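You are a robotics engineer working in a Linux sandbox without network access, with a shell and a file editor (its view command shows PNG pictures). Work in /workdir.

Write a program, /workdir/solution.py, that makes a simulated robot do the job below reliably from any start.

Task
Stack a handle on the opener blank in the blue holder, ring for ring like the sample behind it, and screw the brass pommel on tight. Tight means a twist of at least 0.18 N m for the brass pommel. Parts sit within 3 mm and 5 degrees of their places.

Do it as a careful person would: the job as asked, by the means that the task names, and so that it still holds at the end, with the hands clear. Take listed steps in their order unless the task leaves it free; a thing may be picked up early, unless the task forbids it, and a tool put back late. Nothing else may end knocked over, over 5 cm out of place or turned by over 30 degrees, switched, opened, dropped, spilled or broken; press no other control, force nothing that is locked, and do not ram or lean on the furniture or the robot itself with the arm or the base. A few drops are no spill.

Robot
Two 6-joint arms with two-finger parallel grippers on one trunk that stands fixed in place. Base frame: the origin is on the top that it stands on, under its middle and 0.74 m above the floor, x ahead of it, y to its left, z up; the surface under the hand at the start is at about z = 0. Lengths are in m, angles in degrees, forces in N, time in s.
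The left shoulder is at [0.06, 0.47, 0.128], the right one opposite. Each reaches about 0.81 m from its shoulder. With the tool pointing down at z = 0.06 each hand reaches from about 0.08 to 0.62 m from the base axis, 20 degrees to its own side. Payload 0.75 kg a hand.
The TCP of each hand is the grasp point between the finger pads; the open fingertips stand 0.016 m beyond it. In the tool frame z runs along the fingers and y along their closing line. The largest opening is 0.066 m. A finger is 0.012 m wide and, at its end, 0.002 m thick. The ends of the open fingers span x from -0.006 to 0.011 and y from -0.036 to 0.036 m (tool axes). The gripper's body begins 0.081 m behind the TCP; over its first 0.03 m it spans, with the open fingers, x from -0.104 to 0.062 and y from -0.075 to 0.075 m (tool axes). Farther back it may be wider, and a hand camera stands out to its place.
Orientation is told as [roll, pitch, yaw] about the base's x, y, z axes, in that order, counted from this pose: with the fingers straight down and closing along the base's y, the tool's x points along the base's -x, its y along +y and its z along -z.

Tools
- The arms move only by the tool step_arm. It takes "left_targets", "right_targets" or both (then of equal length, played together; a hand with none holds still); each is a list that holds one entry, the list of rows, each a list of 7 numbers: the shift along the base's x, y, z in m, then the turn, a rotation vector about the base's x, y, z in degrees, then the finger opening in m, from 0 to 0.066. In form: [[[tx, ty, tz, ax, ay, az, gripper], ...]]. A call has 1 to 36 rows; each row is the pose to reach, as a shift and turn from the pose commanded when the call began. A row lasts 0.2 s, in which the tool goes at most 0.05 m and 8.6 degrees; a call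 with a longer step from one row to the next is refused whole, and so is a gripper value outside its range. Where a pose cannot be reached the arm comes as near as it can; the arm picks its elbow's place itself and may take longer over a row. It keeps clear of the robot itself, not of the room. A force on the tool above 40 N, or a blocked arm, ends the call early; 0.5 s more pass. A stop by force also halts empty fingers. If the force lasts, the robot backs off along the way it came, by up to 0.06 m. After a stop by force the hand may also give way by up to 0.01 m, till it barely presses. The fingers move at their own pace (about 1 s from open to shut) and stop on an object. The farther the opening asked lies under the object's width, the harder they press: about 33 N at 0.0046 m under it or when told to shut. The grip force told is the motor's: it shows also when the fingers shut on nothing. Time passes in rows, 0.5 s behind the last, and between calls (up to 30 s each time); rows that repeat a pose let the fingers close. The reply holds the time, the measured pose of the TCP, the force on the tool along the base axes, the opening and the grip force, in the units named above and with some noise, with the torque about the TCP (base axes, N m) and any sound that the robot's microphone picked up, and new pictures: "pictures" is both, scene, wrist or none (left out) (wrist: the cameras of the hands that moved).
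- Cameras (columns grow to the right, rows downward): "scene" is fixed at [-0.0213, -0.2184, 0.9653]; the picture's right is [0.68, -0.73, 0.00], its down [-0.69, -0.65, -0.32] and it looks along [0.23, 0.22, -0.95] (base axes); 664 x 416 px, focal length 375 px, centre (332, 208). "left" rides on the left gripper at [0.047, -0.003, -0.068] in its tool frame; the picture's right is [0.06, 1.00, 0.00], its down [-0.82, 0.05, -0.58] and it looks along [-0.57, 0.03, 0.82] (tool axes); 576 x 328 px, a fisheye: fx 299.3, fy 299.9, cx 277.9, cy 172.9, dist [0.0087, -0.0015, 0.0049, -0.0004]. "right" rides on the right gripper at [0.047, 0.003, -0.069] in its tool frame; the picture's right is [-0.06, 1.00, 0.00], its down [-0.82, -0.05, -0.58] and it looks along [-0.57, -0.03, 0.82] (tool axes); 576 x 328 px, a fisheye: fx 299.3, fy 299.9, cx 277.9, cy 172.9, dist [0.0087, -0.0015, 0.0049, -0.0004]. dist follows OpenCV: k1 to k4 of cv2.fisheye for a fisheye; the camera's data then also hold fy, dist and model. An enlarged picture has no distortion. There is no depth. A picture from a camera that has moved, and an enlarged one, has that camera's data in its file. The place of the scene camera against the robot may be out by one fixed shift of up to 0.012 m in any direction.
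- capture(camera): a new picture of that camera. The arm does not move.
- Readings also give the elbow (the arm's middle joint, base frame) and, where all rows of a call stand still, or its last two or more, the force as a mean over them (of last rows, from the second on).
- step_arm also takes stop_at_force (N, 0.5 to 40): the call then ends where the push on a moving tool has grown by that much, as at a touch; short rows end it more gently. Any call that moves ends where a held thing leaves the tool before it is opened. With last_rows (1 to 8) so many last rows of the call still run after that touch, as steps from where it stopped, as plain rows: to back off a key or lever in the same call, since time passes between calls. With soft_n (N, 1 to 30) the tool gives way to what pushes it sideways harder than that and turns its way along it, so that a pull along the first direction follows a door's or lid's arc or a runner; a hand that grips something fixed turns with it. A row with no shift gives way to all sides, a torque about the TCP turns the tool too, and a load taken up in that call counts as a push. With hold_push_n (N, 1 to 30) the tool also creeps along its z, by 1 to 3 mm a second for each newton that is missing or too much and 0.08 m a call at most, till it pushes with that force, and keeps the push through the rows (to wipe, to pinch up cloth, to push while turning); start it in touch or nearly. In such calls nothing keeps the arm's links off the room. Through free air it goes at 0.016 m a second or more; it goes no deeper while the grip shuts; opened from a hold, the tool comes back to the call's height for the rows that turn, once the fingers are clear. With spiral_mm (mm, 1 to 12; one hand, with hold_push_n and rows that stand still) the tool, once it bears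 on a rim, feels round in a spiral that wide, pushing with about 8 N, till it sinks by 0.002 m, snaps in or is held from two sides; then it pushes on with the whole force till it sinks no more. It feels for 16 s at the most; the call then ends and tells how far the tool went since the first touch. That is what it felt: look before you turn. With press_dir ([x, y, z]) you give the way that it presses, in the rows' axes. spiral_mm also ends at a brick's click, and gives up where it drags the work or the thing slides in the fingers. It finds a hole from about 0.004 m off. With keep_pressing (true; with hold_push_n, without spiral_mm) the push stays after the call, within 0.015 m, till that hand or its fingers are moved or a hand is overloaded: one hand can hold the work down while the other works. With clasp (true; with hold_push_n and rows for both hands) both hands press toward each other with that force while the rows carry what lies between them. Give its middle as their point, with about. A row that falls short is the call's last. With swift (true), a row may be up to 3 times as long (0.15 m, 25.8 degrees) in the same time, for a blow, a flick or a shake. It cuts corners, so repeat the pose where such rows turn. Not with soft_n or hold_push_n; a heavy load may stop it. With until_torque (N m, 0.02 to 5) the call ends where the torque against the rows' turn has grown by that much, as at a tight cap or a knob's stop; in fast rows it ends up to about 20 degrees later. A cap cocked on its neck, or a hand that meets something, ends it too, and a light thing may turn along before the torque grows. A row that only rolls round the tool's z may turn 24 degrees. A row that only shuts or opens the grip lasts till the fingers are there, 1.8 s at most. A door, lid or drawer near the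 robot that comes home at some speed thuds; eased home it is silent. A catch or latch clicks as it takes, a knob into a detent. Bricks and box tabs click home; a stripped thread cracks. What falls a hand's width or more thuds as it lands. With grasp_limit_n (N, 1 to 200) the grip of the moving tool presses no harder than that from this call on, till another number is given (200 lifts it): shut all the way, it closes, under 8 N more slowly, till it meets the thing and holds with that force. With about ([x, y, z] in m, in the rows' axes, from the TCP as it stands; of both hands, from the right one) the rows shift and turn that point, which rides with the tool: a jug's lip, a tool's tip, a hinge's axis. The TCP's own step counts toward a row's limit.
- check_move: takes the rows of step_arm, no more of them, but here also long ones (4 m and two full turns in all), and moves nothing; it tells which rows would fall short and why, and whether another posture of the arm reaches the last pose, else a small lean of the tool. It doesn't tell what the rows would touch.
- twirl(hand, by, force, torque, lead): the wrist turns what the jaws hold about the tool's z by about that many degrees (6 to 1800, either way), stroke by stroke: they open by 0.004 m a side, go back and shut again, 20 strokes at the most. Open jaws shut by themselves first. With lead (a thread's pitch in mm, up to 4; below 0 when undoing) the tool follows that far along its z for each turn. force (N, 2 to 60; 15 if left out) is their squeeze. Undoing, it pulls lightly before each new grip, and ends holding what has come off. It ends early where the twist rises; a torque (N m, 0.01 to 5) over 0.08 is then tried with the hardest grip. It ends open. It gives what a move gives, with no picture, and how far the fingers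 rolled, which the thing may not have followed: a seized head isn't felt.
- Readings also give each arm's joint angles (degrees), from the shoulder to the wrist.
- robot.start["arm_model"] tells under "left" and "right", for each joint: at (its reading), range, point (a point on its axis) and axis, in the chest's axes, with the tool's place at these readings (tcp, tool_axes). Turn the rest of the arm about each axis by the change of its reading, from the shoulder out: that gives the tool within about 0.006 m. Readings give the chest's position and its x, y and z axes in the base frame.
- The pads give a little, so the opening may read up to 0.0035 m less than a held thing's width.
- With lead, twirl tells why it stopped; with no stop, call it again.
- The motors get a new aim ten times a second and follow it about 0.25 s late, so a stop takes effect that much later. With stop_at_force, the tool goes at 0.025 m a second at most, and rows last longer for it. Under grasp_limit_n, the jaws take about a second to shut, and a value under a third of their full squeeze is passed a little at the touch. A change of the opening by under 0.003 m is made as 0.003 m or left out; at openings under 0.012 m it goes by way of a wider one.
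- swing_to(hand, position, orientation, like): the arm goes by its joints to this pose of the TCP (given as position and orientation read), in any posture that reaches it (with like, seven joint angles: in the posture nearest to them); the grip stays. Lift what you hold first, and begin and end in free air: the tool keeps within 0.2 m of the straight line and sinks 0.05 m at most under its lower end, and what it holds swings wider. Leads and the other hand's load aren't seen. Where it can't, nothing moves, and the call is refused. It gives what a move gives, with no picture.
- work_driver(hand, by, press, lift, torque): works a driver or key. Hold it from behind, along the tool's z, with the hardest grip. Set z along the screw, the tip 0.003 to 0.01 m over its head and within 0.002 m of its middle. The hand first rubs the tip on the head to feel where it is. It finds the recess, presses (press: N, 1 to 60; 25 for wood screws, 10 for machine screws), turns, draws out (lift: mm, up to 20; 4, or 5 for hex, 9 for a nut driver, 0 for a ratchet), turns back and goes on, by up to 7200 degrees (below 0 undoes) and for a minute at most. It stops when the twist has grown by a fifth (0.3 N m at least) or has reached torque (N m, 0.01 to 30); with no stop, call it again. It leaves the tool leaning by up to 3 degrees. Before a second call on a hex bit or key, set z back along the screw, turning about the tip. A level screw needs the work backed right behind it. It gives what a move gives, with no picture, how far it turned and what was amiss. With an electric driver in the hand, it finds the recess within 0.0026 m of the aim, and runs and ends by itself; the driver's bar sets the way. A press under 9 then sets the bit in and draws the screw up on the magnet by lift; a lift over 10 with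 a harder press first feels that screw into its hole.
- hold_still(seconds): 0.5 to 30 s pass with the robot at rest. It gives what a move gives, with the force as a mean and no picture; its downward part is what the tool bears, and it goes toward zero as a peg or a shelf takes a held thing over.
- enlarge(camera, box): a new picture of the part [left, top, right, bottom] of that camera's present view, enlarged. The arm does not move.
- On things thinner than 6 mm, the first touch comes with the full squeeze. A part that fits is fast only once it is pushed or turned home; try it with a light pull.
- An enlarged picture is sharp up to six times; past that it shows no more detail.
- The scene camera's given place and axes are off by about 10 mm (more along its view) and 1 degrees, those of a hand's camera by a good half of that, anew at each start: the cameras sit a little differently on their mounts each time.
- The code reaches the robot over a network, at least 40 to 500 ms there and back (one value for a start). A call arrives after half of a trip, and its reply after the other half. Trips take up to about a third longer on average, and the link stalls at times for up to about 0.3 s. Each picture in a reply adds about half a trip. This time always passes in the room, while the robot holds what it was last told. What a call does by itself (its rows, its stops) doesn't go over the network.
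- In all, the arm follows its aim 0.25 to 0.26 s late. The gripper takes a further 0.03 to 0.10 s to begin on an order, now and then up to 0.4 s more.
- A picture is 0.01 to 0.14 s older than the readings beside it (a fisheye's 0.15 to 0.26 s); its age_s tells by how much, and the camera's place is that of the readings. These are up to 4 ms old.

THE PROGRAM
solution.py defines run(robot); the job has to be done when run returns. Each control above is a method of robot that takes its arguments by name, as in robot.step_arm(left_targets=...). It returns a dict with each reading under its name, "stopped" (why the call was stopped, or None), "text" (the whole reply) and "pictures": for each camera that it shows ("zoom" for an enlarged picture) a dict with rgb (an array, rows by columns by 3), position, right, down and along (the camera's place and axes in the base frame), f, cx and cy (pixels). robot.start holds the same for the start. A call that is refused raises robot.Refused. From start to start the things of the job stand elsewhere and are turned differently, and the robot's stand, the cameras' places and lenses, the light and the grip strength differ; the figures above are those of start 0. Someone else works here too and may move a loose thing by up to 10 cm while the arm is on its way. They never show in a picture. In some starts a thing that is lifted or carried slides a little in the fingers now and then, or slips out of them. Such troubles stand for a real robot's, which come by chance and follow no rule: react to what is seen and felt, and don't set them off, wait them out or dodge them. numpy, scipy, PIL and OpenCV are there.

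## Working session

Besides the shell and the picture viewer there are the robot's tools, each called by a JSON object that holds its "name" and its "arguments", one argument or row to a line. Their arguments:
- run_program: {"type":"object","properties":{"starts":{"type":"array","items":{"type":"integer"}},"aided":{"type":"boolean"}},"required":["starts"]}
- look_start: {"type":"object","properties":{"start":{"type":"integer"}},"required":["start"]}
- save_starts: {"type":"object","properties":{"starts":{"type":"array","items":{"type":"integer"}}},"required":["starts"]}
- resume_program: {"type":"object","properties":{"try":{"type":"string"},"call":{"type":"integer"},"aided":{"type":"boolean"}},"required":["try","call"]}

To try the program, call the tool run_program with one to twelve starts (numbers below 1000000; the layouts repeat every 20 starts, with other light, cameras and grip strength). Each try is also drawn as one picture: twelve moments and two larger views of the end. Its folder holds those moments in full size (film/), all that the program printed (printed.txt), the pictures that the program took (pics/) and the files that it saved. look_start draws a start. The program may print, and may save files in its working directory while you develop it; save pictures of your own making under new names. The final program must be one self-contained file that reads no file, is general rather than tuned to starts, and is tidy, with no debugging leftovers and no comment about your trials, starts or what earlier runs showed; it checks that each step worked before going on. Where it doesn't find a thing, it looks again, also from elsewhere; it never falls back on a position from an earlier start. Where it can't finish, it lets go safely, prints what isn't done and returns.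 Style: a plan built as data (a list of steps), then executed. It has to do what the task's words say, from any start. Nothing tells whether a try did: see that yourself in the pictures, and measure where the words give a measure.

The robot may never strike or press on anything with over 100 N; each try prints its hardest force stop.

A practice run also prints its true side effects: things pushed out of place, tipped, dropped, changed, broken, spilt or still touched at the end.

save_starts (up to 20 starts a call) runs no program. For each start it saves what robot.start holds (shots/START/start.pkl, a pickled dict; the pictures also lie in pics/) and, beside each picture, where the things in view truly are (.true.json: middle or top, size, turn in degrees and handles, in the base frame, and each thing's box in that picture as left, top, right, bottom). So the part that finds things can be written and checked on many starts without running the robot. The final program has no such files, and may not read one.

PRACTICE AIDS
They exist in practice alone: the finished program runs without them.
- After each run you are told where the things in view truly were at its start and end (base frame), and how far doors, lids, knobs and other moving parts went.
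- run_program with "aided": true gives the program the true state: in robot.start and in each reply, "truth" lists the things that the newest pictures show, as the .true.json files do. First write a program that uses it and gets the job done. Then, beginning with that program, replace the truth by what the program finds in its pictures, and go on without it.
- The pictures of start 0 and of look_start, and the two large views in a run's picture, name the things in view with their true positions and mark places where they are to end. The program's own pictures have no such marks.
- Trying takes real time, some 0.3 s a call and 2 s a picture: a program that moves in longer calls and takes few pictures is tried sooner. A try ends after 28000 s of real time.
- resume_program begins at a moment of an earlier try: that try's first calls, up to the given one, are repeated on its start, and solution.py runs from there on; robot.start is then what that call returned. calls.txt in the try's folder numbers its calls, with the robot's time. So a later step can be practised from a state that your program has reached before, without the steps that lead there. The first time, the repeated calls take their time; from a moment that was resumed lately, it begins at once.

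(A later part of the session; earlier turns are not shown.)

```bash
cd /workdir; cat src/p7*.py
```

```text
# ---------------------------------------------------------------- what stands on the table

UPRIGHT_SPREAD, FREE_SPREAD = [0.01, 0.01, 0.004, 0.01, 0.01, 0.001], [0.01] * 3 + [0.2] * 3
# The robot's mast leans back: how far ahead it reaches, up to which height.
MAST_STEPS = ((0.025, 0.19), (-0.005, 0.26), (-0.03, 1))


@dataclass(eq=False)
class Part:
    """A ring or the pommel: its middle and axis, how badly each kind would explain it, and whether it has moved."""
    kind: str
    pose: tuple
    doubt: dict = field(default_factory=dict)
    strayed: bool = False

    @property
    def axis(self):
        return self.pose[1][:, 2]

    @property
    def level(self):
        return (self.axis[2] if self.kind == POMMEL else abs(self.axis[2])) > 0.995

    @property
    def top(self):
        upright = abs(self.axis[2])
        return self.pose[0][2] + HEIGHT[self.kind] / 2 * upright + RADIUS * np.sqrt(max(0, 1 - upright ** 2))


def block(pose, half_x, half_y, top, rounding=0.0, forward=0.0):
    """An obstacle that stands on the table: a box with rounded corners."""
    x, y, _ = place(pose, [forward, 0, 0])
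    return x, y, np.radians(heading(pose[1][:, 0])), half_x - rounding, half_y - rounding, rounding, top


def post(point, radius, top):
    return block(standing(*point[:2]), radius, radius, top, radius)


def corners(pose, half_x, half_y, top, forward=0.0):
    return place(pose, lattice((forward - half_x, forward + half_x), (-half_y, half_y), (0, top)))


class Bench:
    """All that is known of the things on the table."""

    def __init__(self, shoulders):
        self.shoulders = shoulders
        self.boards, self.parts, self.stacked = [], [], []
        self.holder = self.sample = None

    @property
    def tip(self):
        return self.holder[0] + ROD_TOP * UP

    @property
    def stack_top(self):
        return SHOULDER_TOP + sum(HEIGHT[kind] for kind in self.stacked)

    def parts_of(self, kind):
        return [part for part in self.parts if part.kind == kind]

    def note(self, part):
        """Add a part that was seen, together with what earlier looks at that place showed."""
        for known in [known for known in self.parts if norm((known.pose[0] - part.pose[0])[:2]) < 0.022]:
            self.parts.remove(known)
            least = min(known.doubt.values())
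            part.doubt = {kind: doubt + 0.7 * min(known.doubt[kind] - least, 12) for kind, doubt in part.doubt.items()}
        part.kind = min(part.doubt, key=part.doubt.get)
        self.parts.append(part)

    def supports(self, point, within):
        """Heights at which a part near this point may rest."""
        heights = set()
        for board in self.boards:
            local = place(invert(board), point)
            inside = BOARD_HALF - np.abs(local[:2]).max()
            if np.linalg.norm((PEGS - local)[:, :2], axis=1).min() < within:
                heights.add(PEDESTAL_TOP)
            if inside > -within:
                heights.add(BOARD_TOP)
            if inside > within:
                return sorted(heights)
        return sorted(heights | {0.0})

    def on_board(self, point):
        return 0.0 not in self.supports(point, 0.002)

    def resting_height(self, kind, centre):
        """The height nearest this one at which the middle of a level part may be."""
        heights = np.array(self.supports(centre, 0.006)) + HEIGHT[kind] / 2
        return heights[np.abs(heights - centre[2]).argmin()]

    def obstacles(self, without=None):
        solids = [block(ORIGIN, 5, 5, 0), post(ORIGIN[0], 0.05, 0.11)]
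        solids += [block(ORIGIN, 0.15, 0.028, top, 0.028, front - 0.15) for front, top in MAST_STEPS]
        for shoulder in self.shoulders:
            foot = standing(*shoulder[:2])
            solids += [block(foot, 0.16, 0.105, 0.03, 0.06, -0.055), post(shoulder, 0.075, 0.16)]
        for board in self.boards:
            solids.append(block(board, BOARD_HALF, BOARD_HALF, BOARD_TOP))
            solids += [post(peg, 0.007, 0.021) for peg in place(board, PEGS)
                       if without is None or norm((peg - without.pose[0])[:2]) > 0.004]
        if self.holder is not None:
            solids += [block(self.holder, 0.03, 0.05, 0.01), block(self.holder, 0.015, 0.031, 0.03),
                       block(self.holder, 0.006, 0.022, 0.066), post(self.tip, RADIUS + 0.001, self.stack_top),
                       post(self.tip, 0.004, ROD_TOP)]
        if self.sample is not None:
            solids += [block(self.sample, 0.037, 0.05, 0.032), post(self.sample[0], 0.022, 0.203),
                       block(self.sample, 0.004, 0.04, 0.225, forward=0.032), block(self.sample, 1, 2, 2, forward=1.27)]
        for part in self.parts:
            if part is not without:
                solids.append(post(part.pose[0], RADIUS if part.level else 0.016, part.top))
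        return np.array(solids)

    def cover(self, view):
        """Mark what the tall things hide in a picture."""
        view.cover(corners(ORIGIN, 0.045, 0.045, 0.06), 2)
        for shoulder in self.shoulders:
            view.cover(corners(standing(*shoulder[:2]), 0.1, 0.1, 0.04), 2)
        if self.holder is not None:
            view.cover(corners(self.holder, 0.016, 0.018, self.stack_top + 0.003), 2)
        if self.sample is not None:
            view.cover(corners(self.sample, 0.036, 0.05, 0.03), 2)
            view.cover(corners(self.sample, 0.024, 0.04, 0.225, 0.01), 2)


def clearance(body, obstacles):
    """The least distance between each set of balls and the obstacles."""
    centres, radii = body
    least = np.full(len(centres), 0.1)
    low, high = centres.min((0, 1)), centres.max((0, 1))
    for x, y, yaw, half_x, half_y, rounding, top in obstacles:
        span = np.hypot(half_x, half_y) + rounding + 0.08
        if top < low[2] - 0.08 or (np.array([x, y]) < low[:2] - span).any() or (np.array([x, y]) > high[:2] + span).any():
            continue
        dx, dy = centres[..., 0] - x, centres[..., 1] - y
        along = np.abs(dx * np.cos(yaw) + dy * np.sin(yaw)) - half_x
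        across = np.abs(dy * np.cos(yaw) - dx * np.sin(yaw)) - half_y
        distance = beyond(beyond(along, across) - rounding, centres[..., 2] - top) - radii
        least = np.minimum(least, distance.min(1))
    return least


def beyond(a, b):
    """Signed distance from a corner, given the signed distances from its two faces."""
    return np.hypot(np.maximum(a, 0), np.maximum(b, 0)) + np.minimum(np.maximum(a, b), 0)


class Overhead:
    """A picture laid out flat round a point, a millimetre to the cell."""
    OFFSETS = np.stack(np.meshgrid(*[np.arange(-22, 23)] * 2, indexing="ij"), -1).astype(np.float32)
    DISTANCE = np.linalg.norm(OFFSETS, axis=2)

    def __init__(self, view, level, point, within):
        self.grid, self.z = Grid(np.array([point[:2] - within, point[:2] + within]), 0.001), point[2]
        pixels = self.grid.pixels(view, self.z)
        self.image = view.sample(pixels, cv2.GaussianBlur(view.image, (0, 0), max(0.3, 0.0004 * view.scale(point))))
        self.shown, self.tones = view.shows(pixels), tone_of(self.image, level)

    def mean(self, image, low, high):
        """At each cell, an image's mean between these distances from it."""
        band = np.float32((self.DISTANCE > low) & (self.DISTANCE < high))
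        return cv2.filter2D(np.float32(image), -1, band / band.sum(), borderType=cv2.BORDER_CONSTANT)

    def roundness(self):
        grain = edge_grain(self.image, 0.9) * self.shown[..., None]
        band = np.exp(-0.5 * (self.DISTANCE - 12.7) ** 2)
        stamp = doubled(unit(self.OFFSETS[..., ::-1])) * band[..., None] / band.sum()
        return sum(cv2.filter2D(grain[..., k], -1, stamp[..., k], borderType=cv2.BORDER_CONSTANT) for k in (0, 1))

    def peaks(self, score, least):
        spots = []
        while score.max() > least:
            i, j = np.unravel_index(score.argmax(), score.shape)
            spots.append(self.grid.point((i, j), self.z))
            cv2.circle(score, (int(j), int(i)), 21, 0, -1)
        return spots

    def spot_parts(self):
        """Places that show something round and of the colour of a part's face."""
        table, wood = (misfit(self.tones, SURFACES[name]) for name in ("table", "wood"))
        colour = 0
        for kind in HEIGHT:
            ground = np.minimum(9, table if kind == SLEEVE else np.minimum(table, wood + 1))
            member = self.shown * (0.5 + 0.5 * np.tanh((ground - misfit(self.tones, FACES[kind])) / 2))
            apart = 1 - 0.55 * self.mean(member + ~self.shown, 16, 22)
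            if kind == SLEEVE:
                apart = 0.25 + 0.75 * self.mean(self.shown & (table < wood), 16, 22)
            colour = np.maximum(colour, self.mean(member, 4.5, 10.5) * apart)
        return self.peaks(colour + self.roundness(), 0.85)

    def spot_colour(self, kind):
        """Places that show a patch of this kind's colour and of about its size, the likeliest first."""
        ground = np.min([misfit(self.tones, ranges) for ranges in (GROUNDS[:-1] if kind == SLEEVE else GROUNDS)], axis=0)
        member = self.shown & (misfit(self.tones, PATCHES[kind]) < np.minimum(4, ground - 0.5))
        return self.peaks(self.mean(member, -1, 11) - 2 * self.mean(member, 17, 22), 0.2)


def circle(radius, z=0.0):
    angle = np.arange(24) * np.pi / 12
    return np.c_[radius * np.cos(angle), radius * np.sin(angle), np.full(24, z)]


def tone_at(view, level, pose, points):
    """The middling tone of those of these points of a body that the picture shows."""
    pixels = view.project(place(pose, points))
    shown = view.shows(pixels)
    return tone_of(np.median(view.sample(pixels)[shown if shown.any() else ~shown], axis=0), level)


def face_tone(view, level, pose, z):
    return tone_at(view, level, pose, np.vstack([circle(radius, z) for radius in (0.0065, 0.0085, 0.0105)]))


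def colour_doubt(view, level, kind, pose):
    """How unlike this kind's the face, the hole and the flank of a part at this pose look."""
    height, eye = HEIGHT[kind], place(invert(pose), view.pose[0])
    domed = kind == POMMEL and eye[2] > 0
    top = np.sign(eye[2]) * height * (0.35 if domed else 0.5)
    face = face_tone(view, level, pose, top)
    hole = min(tone_at(view, level, pose, circle(radius, top))[2] for radius in (0.0015, 0.0022, 0.0028, 0.0034))
    shade = (-0.25, 9) if domed else (-9, -0.8) if height > 0.01 else (-9, 9 if "black" in kind else -0.25)
    wall = np.vstack([circle(RADIUS, share * height) for share in (-0.2, 0, 0.2)])
    flank = tone_at(view, level, pose, wall[wall[:, :2] @ unit(eye[:2]) > 0.7 * RADIUS])
    slant, scale = abs(unit(eye)[2]), view.scale(pose[0])
    faces, flanks = (FACES[kind], FLANKS[kind]) if abs(pose[1][2, 2]) > 0.95 else [ANY_SIDE[kind]] * 2
    return (min(1, 2 * slant) * (min(misfit(face, faces), 25) + min((outside(hole - face[2], *shade) / 0.1) ** 2, 9))
            + min(1, np.sqrt(1 - slant ** 2) * height * scale / 4) ** 2 * min(misfit(flank, flanks), 16))


def on_sight(view, point, z):
    """The point at height z that lies in line with this one in the picture."""
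    sight = point - view.pose[0]
    return view.pose[0] + sight * (z - view.pose[0][2]) / sight[2]


def edges_of(kind, view):
    """The view in which a part of this kind stands out best."""
    return view.yellowness if kind == POMMEL else view


def fit_doubt(view, level, kind, fit):
    return colour_doubt(view, level, kind, fit.pose) + 30 * (0.82 - fit.support) + 30 * (fit.seen < 0.6)


def identify(view, level, spot, bench):
    """Fit each likely kind of part, standing level on what is there, to a spot; return the best, or None."""
    face = face_tone(view, level, (spot, np.eye(3)), 0)
    fits, doubt = {}, dict.fromkeys(HEIGHT, 40.0)
    for kind in sorted(HEIGHT, key=lambda kind: misfit(face, FACES[kind]))[:5]:
        edges, outline, height = edges_of(kind, view), part_outline(kind), HEIGHT[kind]
        starts = []
        for support in (0.0, BOARD_TOP, PEDESTAL_TOP):
            middle = on_sight(view, spot, support + height - (0.007 if kind == POMMEL else 0)) * [1, 1, 0]
            if support in bench.supports(middle, 0.008):
                starts.append(edges.align(outline, (middle + (support + height / 2) * UP, np.eye(3)), 0.005))
        if starts and misfit(face, FACES[kind]) < 25:
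            pose = max(starts, key=lambda start: start[1])[0]
            fits[kind] = edges.fit(outline, pose, [0.01, 0.01, 0.003, 0.02, 0.02, 0.001])
            doubt[kind] = fit_doubt(view, level, kind, fits[kind])
    kind = min(doubt, key=doubt.get)
    return Part(kind, (fits[kind].pose[0], np.eye(3)), doubt) if doubt[kind] < 13 else None


def find_any_way_up(view, level, kind, centre, within):
    """A part of this kind near this place, however it lies, or None; it lies level unless its edges say otherwise."""
    edges, outline = edges_of(kind, view), part_outline(kind)
    cones = [(0, 1), (21, 8), (43, 10), (66, 12), (90, 16)] + [(115, 12), (145, 8), (180, 1)] * (kind == POMMEL)
    starts = [edges.align(outline, (centre, turn(UP * 2 * np.pi * k / count) @ turn([0, np.radians(tilt), 0])), within)
              for tilt, count in cones for k in range(count)]
    fits = [edges.fit(outline, pose, FREE_SPREAD) for pose, _ in sorted(starts, key=lambda start: -start[1])[:6]]
    fit = min(fits, key=lambda fit: fit_doubt(view, level, kind, fit))
    flat = best_of(edges.fits_near(outline, (fit.pose[0], np.eye(3)), UPRIGHT_SPREAD, 0.004))
    axis = fit.pose[1][:, 2]
    axis = axis if kind == POMMEL or axis[2] > 0 else -axis
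    if flat.support > fit.support - 0.09 or degrees_between(axis, UP) < 7:
        fit, axis = flat, UP
    doubt = fit_doubt(view, level, kind, fit)
    if fit.support < 0.55 or doubt > 20:
        return None
    return Part(kind, (fit.pose[0], swing(UP, axis)), {**dict.fromkeys(HEIGHT, 40.0), kind: doubt})


def find_stray(view, level, kind, point, *others):
    """A part of this kind, however it lies, at a patch of its colour near a point or at another place; or None."""
    spots = [spot for spot in Overhead(view, level, point, 0.055).spot_colour(kind) if norm(spot - point) < 0.03]
    parts = (find_any_way_up(view, level, kind, start, 0.008) for start in (*spots[:2], *others))
    return min(filter(None, parts), key=lambda part: part.doubt[kind], default=None)


def confirm_level(view, part):
    """The pose of a part that a close picture shows lying level, or None."""
    edges, outline = edges_of(part.kind, view), part_outline(part.kind)
    fit = best_of(edges.fits_near(outline, part.pose, UPRIGHT_SPREAD, 0.003, (0.005, -0.005)))
    free = edges.fit(outline, fit.pose, FREE_SPREAD)
    enough = 0.7 if part.kind == POMMEL else 0.55
    return (fit.pose[0], np.eye(3)) if fit.support > enough and degrees_between(free.pose[1][:, 2], UP) < 7 else None


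def has_face_of(view, level, kind, pose):
    """Whether the top of a part at this pose has this kind's colour, in the light or in the hand's shadow."""
    face = face_tone(view, level, pose, HEIGHT[kind] * (0.35 if kind == POMMEL else 0.5))
    return min(misfit(face + [0, 0, shadow], FACES[kind]) for shadow in (0, 0.25, 0.5)) < 30


def tops_stack(view, level, kind, top):
    """Whether the picture shows a ring of this kind lying on the stack that ended at this point."""
    middle = top + HEIGHT[kind] / 2 * UP
    fit = best_of(view.fits_near(part_outline(kind), (middle, np.eye(3)), UPRIGHT_SPREAD, 0.008))
    return fit.support > 0.45 and abs(fit.pose[0][2] - middle[2]) < 0.0045 and has_face_of(view, level, kind, fit.pose)


def flank_misfits(view, level, pose, heights):
    """For each kind, how unlike it the front of an upright handle looks at each of these heights."""
    eye = place(invert(pose), view.pose[0])
    angle, z = np.meshgrid(np.arctan2(eye[1], eye[0]) + np.linspace(-0.8, 0.8, 25), heights)
    pixels = view.project(place(pose, np.stack([RADIUS * np.cos(angle), RADIUS * np.sin(angle), z], -1)))
    tones = tone_of(np.median(view.sample(pixels), axis=1), level)
    return {kind: np.log1p(misfit(tones, STACKED_FLANKS[kind])) for kind in HEIGHT}


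def read_stack(view, level, pose):
    """The likeliest reading of a finished handle: its doubt, and its parts' kinds from the bottom up."""
    cell, below = 0.0005, 6
    heights = SHOULDER_TOP + cell * (np.arange(260) - below + 0.5)
    misfits = flank_misfits(view, level, pose, heights)
    best = {row: (0.3 * abs(row - below), ()) for row in range(2 * below)}
    readings = []
    for row in range(len(heights)):
        if row not in best:
            continue
        cost, kinds = best[row]
        for kind, height in HEIGHT.items():
            rows = round(height / cell)
            body = misfits[kind][row + 2:row + (20 if kind == POMMEL else rows - 2)]
            if kind == POMMEL and abs(heights[row] - ROD_TOP + 0.008) < 0.0045:
                readings.append((cost + body.sum(), (*kinds, kind)))
            elif kind != POMMEL and row + rows < len(heights):
                for end in (row + rows - 1, row + rows, row + rows + 1):
                    total = cost + 1 + rows * body.mean() + 2 * (end != row + rows)
                    if total < best.get(end, (np.inf,))[0]:
                        best[end] = total, (*kinds, kind)
    return min(readings)


def read_handle(view, pose):
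    """The kinds of a finished handle's parts from the bottom up, or None where the picture leaves doubt."""
    doubt, kinds = min(read_stack(view, table_level(view) + shade, pose) for shade in (0, -0.15, 0.15, 0.3))
    return kinds if doubt < 75 else None
```

```bash
cd /workdir; cat src/p8*.py
```

```text
# ---------------------------------------------------------------- looking round

@dataclass
class Sighting:
    """A fixture's pose in a hand camera's frame, with the weight of its six coordinates."""
    arm: Arm
    q: np.ndarray
    fixture: Fixture
    relative: tuple
    weight: np.ndarray


class Survey:
    """Moves the arms clear of what is known, looks, and keeps the bench and the arms' errors up to date."""

    def __init__(self, robot):
        self.robot = robot
        self.arms = [Arm(robot, side) for side in ("left", "right")]
        self.bench = Bench([arm.told.shoulder for arm in self.arms])
        self.scene_level = table_level(View(robot.start["pictures"]["scene"]))
        self.sightings = []
        self.last_seen = {}
        self.errors = np.zeros((2, len(Arm.ERROR_SPREAD)))

    def ways(self, arm, goal):
        """Rows of joint angles that lead to a goal: the short ways first, then those that swerve to the front."""
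        heights = (0, 0.08, 0.14, 0.2, 0.255, 0.29) if self.sightings else (0.3,)
        ends = [np.unique([arm.lifted(q, height) for height in heights], axis=0) for q in (arm.q, goal)]
        for swerve in (0, 0.25, 0.5):
            ways = []
            for first, last in product(*ends):
                middle = (first + last) / 2
                middle[0] -= swerve * np.sign(middle[0])
                bends = [arm.q, first, middle, last, goal]
                ways.append(arm.paced(np.vstack([np.linspace(a, b, 20) for a, b in zip(bends, bends[1:])]), 0.04))
            yield from sorted(ways, key=len)

    def travel(self, arm, goal, opening=None, hold=1):
        """Take an arm to these joint angles by the shortest way that clears everything."""
        for other in self.arms:
            if other is not arm and goal is not arm.home:
                self.park(other)
        arm.opening = arm.opening if opening is None else opening
        obstacles, gap = self.bench.obstacles(), max(arm.gap, arm.opening)
        best = None
        for way in self.ways(arm, goal):
            fine = np.vstack([arm.q, *(np.linspace(a, b, 4)[1:] for a, b in zip([arm.q, *way], way))])
            room = clearance(arm.body(fine, gap, arm.load), obstacles)
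            gone = np.r_[0, np.cumsum(np.linalg.norm(np.diff(arm.linkage.forward(fine)[0], axis=0), axis=1))]
            wanted = np.minimum(room[0] + 0.15 * gone, room[-1] + 0.15 * (gone[-1] - gone)).clip(max=0.025)
            lack = (wanted - room).max()
            if best is None or lack < best[0]:
                best = lack, way
            if lack < 0.002:
                break
        if best[0] > 0.015:
            raise Setback(f"the {arm.side} arm has no free way")
        arm.play(best[1], hold)
        if np.abs(arm.q - goal).max() > np.radians(12):
            raise Setback(f"the {arm.side} arm fell short of its goal")

    def park(self, arm):
        if not arm.parked:
            self.travel(arm, arm.home, hold=0)

    def viewpoint(self, arm, point, distance, yaws, tilts=(0, -10, 10, 20, 30)):
        """Joint angles that show a point above the open fingertips, or None."""
        obstacles = self.bench.obstacles()
        sight = arm.mount[0] + distance * arm.mount[1] @ unit(np.array([0, -0.17, 1]))
        for yaw, tilt in product(yaws, tilts):
            axes = attitude(yaw, tilt)
            q = arm.linkage.inverse((point - axes @ sight, axes))
            if arm.can_take(q) and clearance(arm.body(q, WIDE_OPEN), obstacles)[0] > 0.035:
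                return q
        return None

    def nearest_arms(self, point):
        return sorted(self.arms, key=lambda arm: norm(point - arm.told.shoulder))

    def overlook(self, arm, point, distance=0.38, turned=0, half_width=160):
        """A wide picture of a point from above, or None where the arm can't show it."""
        yaws = arm.bearing(point) + turned + np.array([0, 20, -20, 45, -45])
        q = self.viewpoint(arm, point, distance, yaws)
        if q is None:
            return None
        self.travel(arm, q, WIDE_OPEN, hold=2)
        return arm.look(point, half_width)

    def overlook_with_any(self, point, *way):
        """The nearest arm that can show a point from above and its picture, or None twice."""
        views = ((arm, self.overlook(arm, point, *way)) for arm in self.nearest_arms(point))
        return next((pair for pair in views if pair[1] is not None), (None, None))

    def scene(self):
        for arm in self.arms:
            self.park(arm)
        return View(self.robot.capture(camera="scene")["pictures"]["scene"])

    def sight(self, arm, view, fixture, near=None):
        """Find a fixture in a hand's picture, and from it the arm's errors and the picture's pose; or None."""
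        poses = find_fixture(view, arm.level, fixture, 2)
        poses = [pose for pose in poses if near is None or norm(pose[0] - near[0]) < 0.12]
        if not poses:
            return None
        sight = unit(poses[0][0] - view.pose[0])
        starts = [view.align(fixture.outline, nudged(poses[0], np.r_[depth * sight, 0, 0, yaw]), 0.012)
                  for depth, yaw in product((-0.016, -0.008, 0, 0.008, 0.016), (-0.05, 0, 0.05))]
        fit = best_of(view.fit(fixture.outline, pose, [0.01] * 3 + [0.04] * 3)
                      for pose, _ in sorted(starts, key=lambda start: -start[1])[:3])
        if fit.support < 0.35 or fit.seen < 0.5:
            return None
        lever = np.eye(6)
        lever[:3, 3:] = np.cross(np.eye(3), fit.pose[0] - view.pose[0]).T
        spread = (np.linalg.inv(0.1 * fit.information + np.eye(6))
                  + lever @ np.diag(np.square([0.0007] * 3 + [0.002] * 3)) @ lever.T)
        if fixture is not HOLDER:
            spread += np.diag([1, 1, 0, 0, 0, 1])
        relative = compose(invert(view.pose), fit.pose)
        self.sightings.append(Sighting(arm, arm.q, fixture, relative, np.linalg.cholesky(np.linalg.inv(spread)).T))
        self.calibrate()
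        position, axes = compose(arm.camera, relative)
        pose = standing(*position[:2], np.radians(heading(axes[:, 0])))
        view.pose = compose(pose, invert(relative))
        return pose

    def calibrate(self):
        """Choose the arms' errors so that all fixtures stand level on the table and the holder in one place."""
        def residuals(flat):
            errors = flat.reshape(self.errors.shape)
            models = {arm: arm.with_errors(own * Arm.ERROR_SPREAD) for arm, own in zip(self.arms, errors)}
            poses = [compose(compose(models[s.arm][0].forward(s.q), models[s.arm][1]), s.relative) for s in self.sightings]
            holders = [pose for pose, s in zip(poses, self.sightings) if s.fixture is HOLDER]
            rows = [flat]
            for pose, s in zip(poses, self.sightings):
                same = holders if s.fixture is HOLDER else [pose]
                x, y, _ = np.mean([other[0] for other in same], axis=0)
                facing = sum(other[1][:, 0] * np.sign(other[1][:, 0] @ pose[1][:, 0]) for other in same)
                rows.append(s.weight @ difference(pose, standing(x, y, np.radians(heading(facing)))))
            return np.concatenate(rows)

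        solution = least_squares(residuals, self.errors.ravel(), loss="soft_l1", f_scale=2.5, max_nfev=8, ftol=1e-3)
        self.errors = solution.x.reshape(self.errors.shape)
        for arm, own in zip(self.arms, self.errors):
            arm.linkage, arm.mount = arm.with_errors(own * Arm.ERROR_SPREAD)

    def sweep(self, first):
        """Wide pictures from either hand: of these points, then of the whole table."""
        others = [np.array([x, y, 0]) for x, y in product((0.25, 0.42, 0.1), (0, 0.22, -0.22))]
        views = (self.overlook_with_any(point, 0.42) for point in [*first, *others])
        return ((arm, view) for arm, view in views if view is not None)

    def seat_cameras(self):
        for arm in self.arms:
            if not arm.seat_camera(View(self.robot.start["pictures"][arm.side])):
                self.travel(arm, arm.lifted(arm.home + [0.4 * np.sign(-arm.told.shoulder[1]), 0, 0, 0, 0, 0], 0.3), WIDE_OPEN, 2)
                if not arm.seat_camera(View(self.robot.capture(camera=arm.side)["pictures"][arm.side])):
                    raise Setback(f"the {arm.side} camera doesn't show its fingers")
            arm.anchor()

    def find_fixtures(self):
        """Place the boards, the holder and the sample roughly."""
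        bench, samples = self.bench, []

        def search(view, level):
            for pose in find_fixture(view, level, BOARD, 2):
                if len(bench.boards) < 2 and all(norm(pose[0] - board[0]) > 0.15 for board in bench.boards):
                    bench.boards.append(pose)
            bench.holder = bench.holder or next(iter(find_fixture(view, level, HOLDER)), None)
            if bench.sample is None:
                samples.extend(find_fixture(view, level, SAMPLE, 3))
                behind = (pose for pose in samples if bench.holder and pose[0][0] > bench.holder[0][0])
                bench.sample = next(behind, None)
            return len(bench.boards) == 2 and bench.holder is not None and bench.sample is not None

        if search(self.scene(), self.scene_level):
            return
        between = [np.mean([board[0] for board in bench.boards], axis=0)] if bench.boards else []
        if not any(search(view, arm.level) for arm, view in self.sweep(between)):
            raise Setback("the boards, the holder and the sample aren't all to be seen")

    def note_parts(self, arm, view, point):
        """Bring the list of the parts that lie level up to date with a hand's picture; return it laid out flat."""
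        bench, within = self.bench, 0.2
        bench.cover(view)
        earlier, overhead = list(bench.parts), Overhead(view, arm.level, np.r_[point[:2], 0.021], within)
        for spot in overhead.spot_parts():
            part = identify(view, arm.level, spot, bench)
            if part is not None:
                part.pose = on_sight(view, part.pose[0], bench.resting_height(part.kind, part.pose[0])), part.pose[1]
                bench.note(part)
        for part in [part for part in earlier if part in bench.parts]:
            round_it = view.project(part.pose[0] + lattice((-0.018, 0.018), (-0.018, 0.018), [0]))
            if view.shows(round_it).all() and np.abs(part.pose[0] - point)[:2].max() < within - 0.015:
                bench.parts.remove(part)
        return overhead

    def look_round(self, point, distance, turned, kind):
        """Look anew at what is round a point; return the spots that have a kind's colour but no known part."""
        bench = self.bench
        arm, view = self.overlook_with_any(point, distance, turned)
        if view is None:
            return []
        for index, board in enumerate(bench.boards):
            if norm(board[0] - point) < 0.12:
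                bench.boards[index] = self.sight(arm, view, BOARD, board) or board
        spots = [on_sight(view, spot, 0.01 + BOARD_TOP * bench.on_board(spot))
                 for spot in self.note_parts(arm, view, point).spot_colour(kind)]
        return [spot for spot in spots if norm(spot - point) < 0.17 and not (kind == SLEEVE and bench.on_board(spot))
                and all(norm(spot - on_sight(view, part.pose[0], spot[2])) > 0.012 for part in bench.parts)]

    def look_closer(self, spot, kind):
        """See whether a part of this kind lies at a spot, whichever way up, and if so note it."""
        arm, view = self.overlook_with_any(spot, 0.17, 0, 80)
        if view is not None:
            self.bench.cover(view)
            part = find_stray(view, arm.level, kind, spot)
            if part is not None and part.doubt[kind] < 12:
                self.bench.parts = [other for other in self.bench.parts if norm(other.pose[0] - part.pose[0]) > 0.01]
                self.bench.parts.append(part)

    def search(self, kind, thorough):
        """Look for one more part of a kind: round where one last was and, if thorough, all over the table."""
        bench = self.bench
        centre = self.last_seen.pop(kind, bench.holder[0]) * [1, 1, 0]
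        looks = [(centre, 0.3, -30), (centre, 0.4, 40), (centre, 0.4, -80)]
        if thorough:
            places = [board[0] for board in bench.boards] + list(lattice((0.08, 0.26, 0.44), (-0.3, -0.1, 0.1, 0.3), [0]))
            looks += [(point, 0.38, 0) for point in sorted(places, key=lambda point: norm(point - centre))]
        known, checked = [part.pose[0] for part in bench.parts_of(kind)], []

        def found():
            for part in bench.parts_of(kind):
                part.strayed = all(norm((part.pose[0] - point)[:2]) > 0.022 for point in known)
            return any(part.strayed for part in bench.parts_of(kind))

        for look in looks:
            spots = [spot for spot in self.look_round(*look, kind) if all(norm(spot - old) > 0.015 for old in checked)]
            for spot in spots[:3]:
                if not found():
                    checked.append(spot)
                    self.look_closer(spot, kind)
            if found():
                return

    def survey_board(self, index, arm, distance, turned):
        board = self.bench.boards[index]
        view = self.overlook(arm, board[0], distance, turned)
        pose = view and self.sight(arm, view, BOARD, board)
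        if pose is None:
            return False
        self.bench.boards[index], arm.level = pose, table_level(view)
        self.note_parts(arm, view, pose[0])
        return True

    def survey_holder(self, arm, turned):
        bench = self.bench
        view = self.overlook(arm, bench.holder[0], 0.38, turned, 70)
        pose = view and self.sight(arm, view, HOLDER, bench.holder)
        if pose is None:
            return False
        bench.holder = pose
        return True

    def survey_with(self, side):
        """Show an arm its board from two sides, and the holder."""
        arm = next(arm for arm in self.arms if arm.side == side)
        index = int(np.argmin([norm(board[0] - arm.told.shoulder) for board in self.bench.boards]))
        for look, ways in ((lambda way: self.survey_board(index, arm, *way), [(0.38, -35), (0.42, 0), (0.38, 60)]),
                           (lambda way: self.survey_holder(arm, way), [0, 50, -50]),
                           (lambda way: self.survey_board(index, arm, *way), [(0.29, 35), (0.35, 35), (0.38, -60)])):
            if not any(map(look, ways)):
                raise Setback(f"the {side} hand's camera doesn't find its board or the holder")

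    def face(self, foot, yaw_for):
        """An arm and its picture of the upright handle at this place, or None twice."""
        middle = foot + 0.125 * UP
        for arm in self.nearest_arms(middle):
            q = self.viewpoint(arm, middle, 0.26, yaw_for(arm) + np.array([0, 15, -15, 30, -30]), (30, 20, 10))
            if q is not None:
                self.travel(arm, q, WIDE_OPEN, hold=2)
                return arm, arm.look(middle, 135)
        return None, None
```

```bash
cd /workdir; cat src/p9*.py
```

```text
# ---------------------------------------------------------------- taking parts up

RING_TILTS = (20, 26, 32, 38, 45, 54, 63)
ANY_TILTS = (0, -20, -40, -55, *RING_TILTS)
RING_TURNS = (0, 15, -15, 30, -30, 50, -50, 90, -90)
POMMEL_TURNS = (145, 130, 115, 90, 60, 30, 0, -45, -90)
BACK_OFF = 0.035


@dataclass
class Grasp:
    cost: float
    arm: Arm
    part: Part
    pose: tuple
    opening: float
    tilts: tuple

    @property
    def hover(self):
        return shifted(self.pose, -BACK_OFF * self.pose[1][:, 2])


@lru_cache
def holds(kind, tilt):
    """Ways to have a part between the pads with the tool tilted against its axis: cost, and its middle."""
    half = HEIGHT[kind] / 2
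    flank = np.linspace(-half, 0.001 if kind == POMMEL else half, 21)
    ways = []
    for across, deep in product((0.004, 0.007) if tilt else (0.0015,), np.arange(0.003, 0.0225, 0.001)):
        x, z = across - flank * np.sin(np.radians(tilt)), deep - flank * np.cos(np.radians(tilt))
        low, high, _ = finger_section(FINGERTIP - z)
        touch = ((z < FINGERTIP) & (x > low) & (x < high)).mean() * np.ptp(flank)
        overhang = (FINGERTIP - deep) * np.cos(np.radians(tilt)) - half
        if touch > 0.0028 and overhang < (0.006 if tilt else -0.002):
            cost = (2 * (1 - touch / np.ptp(flank)) + 60 * max(0, overhang - 0.002)
                    + 0.3 * (across > 0.005) + max(0, abs(tilt) - RING_TILTS[0]) / 12)
            ways.append((cost, np.array([across, 0, deep])))
    return ways


def upright(load, yaw):
    """The tool's attitude, at this heading, that stands a held part upright."""
    axes = attitude(yaw, 0)
    return swing(axes @ load.axis, UP) @ axes


def underside(load):
    return load.pose[0] - load.axis * HEIGHT[load.kind] / 2


def is_square(load):
    """Whether a held part can be turned on the rod, if it has to be, by rolling the tool."""
    return load.kind != POMMEL or degrees_between(load.axis, -UP) < 4


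def carrying(load, axes, point):
    """The tool's pose that has the middle of the held part's underside at this point."""
    return point - axes @ underside(load), axes


class Hands(Survey):
    """Takes parts up and sets them down."""

    def __init__(self, robot):
        super().__init__(robot)
        self.failed_grasps = []
        self.misses = 0

    def failed_attitudes(self, part):
        return [grasp.pose[1] for grasp in self.failed_grasps if norm(grasp.part.pose[0] - part.pose[0]) < 0.02]

    def rod_end(self, arm):
        """Where the rod's end is by this arm's reckoning."""
        return self.bench.tip if arm.rod_drift is None else self.bench.tip + arm.rod_drift

    def rod_approach(self, arm, load, elbows=(50, 38, 24)):
        """The heading at which an arm best brings a load to the rod, and where it hovers to see both; or None."""
        obstacles, tip = self.bench.obstacles(), self.rod_end(arm)
        turns = POMMEL_TURNS if load.kind == POMMEL else RING_TURNS
        turns = turns[self.misses % 3:] + turns[:self.misses % 3]
        above, margin = (0.027, 0.028) if arm.rod_drift is None else (0.017, 0.023)
        for elbow, turned in product(np.radians(elbows), turns):
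            yaw = arm.bearing(tip) + turned
            axes = upright(load, yaw)
            eye = axes @ (arm.mount[0] - underside(load))
            aside = max(0, margin - above * (norm(eye[:2]) - RADIUS) / max(eye[2], 0.01))
            hover = carrying(load, axes, tip + above * UP - aside * unit(eye * [1, 1, 0]))
            q = np.array([arm.linkage.inverse(pose) for pose in (hover, carrying(load, axes, tip + 0.004 * UP))])
            if arm.can_take(q).all() and q[:, 2].min() > elbow and clearance(arm.body(q[0], 0.03), obstacles)[0] > 0.008:
                return yaw, hover
        return None

    def rod_tilts(self, kind):
        """For each arm, the tilts of the tool with which it can bring such a part to the rod, with reach to spare."""
        for elbow in (52, 42, 30, 24):
            tilts = {arm: [tilt for tilt in ((0,) if kind == POMMEL else RING_TILTS) if self.rod_approach(
                arm, Part(kind, (np.array([0.002, 0, 0.01]), attitude(0, tilt).T)), [elbow])] for arm in self.arms}
            if any(tilts.values()):
                return tilts
        raise Setback(f"neither hand can bring a {kind} to the rod")

    def best_grasp(self, arm, part, tilts):
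        """The cheapest grasp of a part that the arm can take without touching anything else, or None."""
        centre = part.pose[0]
        first_yaw = arm.bearing(centre) if part.level else heading(part.axis)
        axes = [part.axis] if part.level or part.kind == POMMEL else [part.axis, -part.axis]
        options, failures = [], self.failed_attitudes(part)
        for axis, yaw, tilt in product(axes, first_yaw + np.arange(0, 360, 12), tilts):
            frame = swing(UP, axis) @ attitude(yaw, tilt)
            awkward = abs((heading(-frame[:, 0]) - arm.bearing(centre) + 180) % 360 - 180) / 100
            awkward += 1.5 * sum(np.sum(frame * failed) > 2.8 for failed in failures)
            if frame[2, 2] < -0.5:
                options += [(cost + awkward + dearer, centre - frame @ middle, frame, opening)
                            for cost, middle in holds(part.kind, tilt) for dearer, opening in ((0, 0.042), (0.4, 0.034))]
        options.sort(key=lambda option: option[0])
        obstacles, best = self.bench.obstacles(without=part), None
        for first in range(0, len(options), 120):
            if best is not None and best.cost < options[first][0] + 0.1:
                break
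            costs, positions, frames, openings = map(np.array, zip(*options[first:first + 120]))
            q, q_mid, q_hover = (arm.linkage.inverse((positions - back * frames[..., 2], frames))
                                 for back in (0, 0.012, BACK_OFF))
            for opening in np.unique(openings):
                rows = np.flatnonzero((openings == opening) & arm.can_take(q) & arm.can_take(q_hover))
                if len(rows):
                    room = np.min([clearance(arm.body(at[rows], gap), obstacles) - spare for at, gap, spare in (
                        (q, opening, 0), (q, 2 * RADIUS, 0), (q_mid, opening, 0), (q_hover, opening, 0.004))], axis=0)
                    total = np.where(room > 0, costs[rows] + 500 * np.maximum(0, 0.0033 - room), np.inf)
                    k = rows[total.argmin()]
                    if total.min() < (np.inf if best is None else best.cost):
                        best = Grasp(total.min(), arm, part, (positions[k], frames[k]), opening, tilts)
        return best

    def choose(self, parts, tilts):
        """The best grasp of any of these parts, with the tilts that each arm may use; or None."""
        best = None
        for arm, part in sorted(product(filter(tilts.get, self.arms), parts), key=lambda pair: self.detour(*pair)):
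            if best is None or self.detour(arm, part) + 0.5 < best[0]:
                grasp = self.best_grasp(arm, part, tilts[arm])
                if grasp is not None and (best is None or grasp.cost + self.detour(arm, part) < best[0]):
                    best = grasp.cost + self.detour(arm, part), grasp

    def detour(self, arm, part):
        """What speaks against this arm's taking this part, other than the grasp itself."""
        far = max(0, norm(part.pose[0] - arm.told.shoulder) - 0.4)
        return 10 * far + 0.5 * arm.parked + 0.1 * max(0, part.doubt[part.kind]) + len(self.failed_attitudes(part))

    def next_grasp(self, kind, rod_tilts):
        """A grasp that suits the rod, or else any. A stray part comes first, as it may lie on another."""
        if kind in self.last_seen or not self.bench.parts_of(kind):
            self.search(kind, thorough=not self.bench.parts_of(kind))
        parts = self.bench.parts_of(kind)
        for among in ([part for part in parts if part.strayed and len(self.failed_attitudes(part)) < 3], parts):
            grasp = (self.choose([part for part in among if part.level or kind != POMMEL], rod_tilts)
                     or self.choose(among, dict.fromkeys(self.arms, ANY_TILTS)))
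            if grasp is not None:
                return grasp
        self.bench.parts = [part for part in self.bench.parts if part.kind != kind]
        raise Setback(f"no {kind} is found within reach")

    def recognise(self, arm, view, part):
        """A part as it lies in a close picture, or another of its kind close by; or None."""
        kind, centre = part.kind, part.pose[0]
        if not part.level:
            return find_stray(view, arm.level, kind, centre, centre)
        spots = Overhead(view, arm.level, np.r_[centre[:2], part.top], 0.05).spot_parts()
        for spot in sorted(spots, key=lambda spot: norm(spot - centre))[:3]:
            other = identify(view, arm.level, spot, self.bench)
            if other is not None and other.kind != kind:
                self.bench.note(other)
            elif other is not None:
                pose = confirm_level(view, other)
                return replace(other, pose=pose) if pose else find_any_way_up(view, arm.level, kind, other.pose[0], 0.016)
        return find_stray(view, arm.level, kind, centre, centre)

    def inspect(self, arm, part):
        """Look at a part from close by; return it as it lies, and learn how far the arm is out there."""
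        bench, kind = self.bench, part.kind
        view = arm.look(part.pose[0], 105)
        bench.cover(view)
        bench.parts.remove(part)
        found = self.recognise(arm, view, part)
        if found is None:
            self.last_seen[kind] = part.pose[0]
            raise Setback(f"the {kind} isn't where it was")
        drift = found.pose[0] - part.pose[0]
        if not (found.level and part.level and norm(drift) < 0.017):
            rise = found.pose[0][2] - bench.resting_height(kind, found.pose[0])
            drift = rise * UP if found.level and abs(rise) < 0.005 else arm.drift * UP
        found.pose, found.strayed, arm.drift = shifted(found.pose, -drift), part.strayed, drift
        bench.parts = [other for other in bench.parts if other.kind != kind or norm(other.pose[0] - found.pose[0]) > 0.015]
        bench.parts.append(found)
        return found

    def hover(self, grasp):
        """Bring the hand over a part, and return the grasp that suits it as it is seen to lie from there."""
        arm, part = grasp.arm, grasp.part
        for _ in range(4):
            self.travel(arm, arm.linkage.inverse(grasp.hover), grasp.opening)
            part = self.inspect(arm, part)
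            grasp = self.best_grasp(arm, part, grasp.tilts)
            if grasp is None:
                raise Setback(f"the {part.kind} can't be reached as it lies")
            grasp.pose = shifted(grasp.pose, arm.drift)
            change = difference(grasp.hover, arm.tool)
            if norm(change[:3]) < 0.016 and norm(change[3:]) < np.radians(15):
                return grasp
        raise Setback(f"the {part.kind} doesn't keep its place")

    def pick(self, planned):
        """Take a part up, after a close look at it."""
        self.failed_grasps.append(planned)
        self.failed_grasps[-1] = grasp = self.hover(planned)
        arm, part = grasp.arm, grasp.part
        seen = shifted(part.pose, arm.drift)
        middle, near = place(invert(grasp.pose), seen[0]), shifted(grasp.pose, 0.002 * UP)
        arm.opening, self.last_seen[part.kind] = grasp.opening, part.pose[0]
        self.bench.parts.remove(part)
        try:
            arm.slide(shifted(grasp.pose, -0.018 * grasp.pose[1][:, 2]), near, step=0.009)
            if not arm.settle(near, middle, 0.0015, 0.0012):
                raise Setback(f"the fingers didn't get down to the {part.kind}")
            arm.steer(grasp.pose, middle)
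            arm.jaws(0)
            if not 0.021 < arm.gap < 0.028:
                raise Setback(f"the fingers didn't close on the {part.kind}")
        except Setback:
            arm.jaws(grasp.opening)
            arm.slide(grasp.hover)
            raise
        position, axes = compose(invert(arm.tool), seen)
        axis = axes[:, 2] * (1 if part.kind == POMMEL else -np.sign(axes[2, 2]))
        arm.load = Part(part.kind, (position * [1, 0, 1], swing(UP, unit(axis * [1, 0, 1]))), part.doubt)
        arm.slide(shifted(arm.tool, 0.03 * UP), step=0.01)
        del self.last_seen[part.kind], self.failed_grasps[-1]

    def free_place(self, arm, takers):
        """The tool's pose that stands the held part on a free piece of table within these arms' reach."""
        obstacles, load = self.bench.obstacles(), arm.load
        points = lattice(np.arange(0.08, 0.5, 0.02), np.arange(-0.4, 0.41, 0.02), [0])
        room = clearance((points[:, None] + 0.002 * UP, np.zeros(1)), obstacles[1:])
        stretch = np.max([outside(np.linalg.norm(points - one.told.shoulder, axis=1), 0.3, 0.42) for one in (arm, *takers)], axis=0)
        away = np.linalg.norm((points - arm.tool[0])[:, :2], axis=1)
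        for point, turned in product(points[np.argsort(stretch + 0.05 * away - 3 * room.clip(max=0.06))[:30]], (0, 40, -40)):
            pose = carrying(load, upright(load, arm.bearing(point) + turned), point)
            q = np.array([arm.linkage.inverse(shifted(pose, height * UP)) for height in (0.005, 0.03)])
            if arm.can_take(q).all() and clearance(arm.body(q, 0.042), obstacles[1:]).min() > 0.012:
                return pose
        raise Setback(f"there is no free place for the {load.kind}")

    def set_down(self, arm, takers=()):
        """Stand the held part upright on the table."""
        pose, load = self.free_place(arm, takers), arm.load
        overhang = max(0, -place(pose, finger_points(arm.gap, 1))[:, 2].min())
        touch = shifted(pose, (overhang + arm.drift[2]) * UP)
        self.travel(arm, arm.linkage.inverse(shifted(touch, 0.03 * UP)))
        arm.slide(shifted(touch, 0.006 * UP), step=0.008)
        arm.slide(shifted(touch, -0.003 * UP), step=0.003)
        centre = place(arm.tool, load.pose[0])
        arm.load = None
        self.bench.parts.append(Part(load.kind, standing(*centre[:2], z=HEIGHT[load.kind] / 2), load.doubt, True))
        arm.jaws(0.042)
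        arm.slide(shifted(arm.tool, -BACK_OFF * arm.tool[1][:, 2]))

    def fetch(self, kind):
        """Return an arm that holds such a part in a way that it can be put on the rod."""
        for arm in self.arms:
            if arm.load is not None:
                if arm.load.kind == kind and self.fit_for_rod(arm):
                    return arm
                self.set_down(arm)
        tilts = self.rod_tilts(kind)
        taker = next(filter(tilts.get, self.nearest_arms(self.bench.tip)))
        for _ in range(3):
            grasp = self.next_grasp(kind, tilts)
            self.pick(grasp)
            if grasp.tilts is not ANY_TILTS:
                return grasp.arm
            self.set_down(grasp.arm, [taker])
        raise Setback(f"the {kind} can't be taken for the rod")

    def fit_for_rod(self, arm):
        return is_square(arm.load) and self.misses % 4 != 3 and self.rod_approach(arm, arm.load) is not None
```

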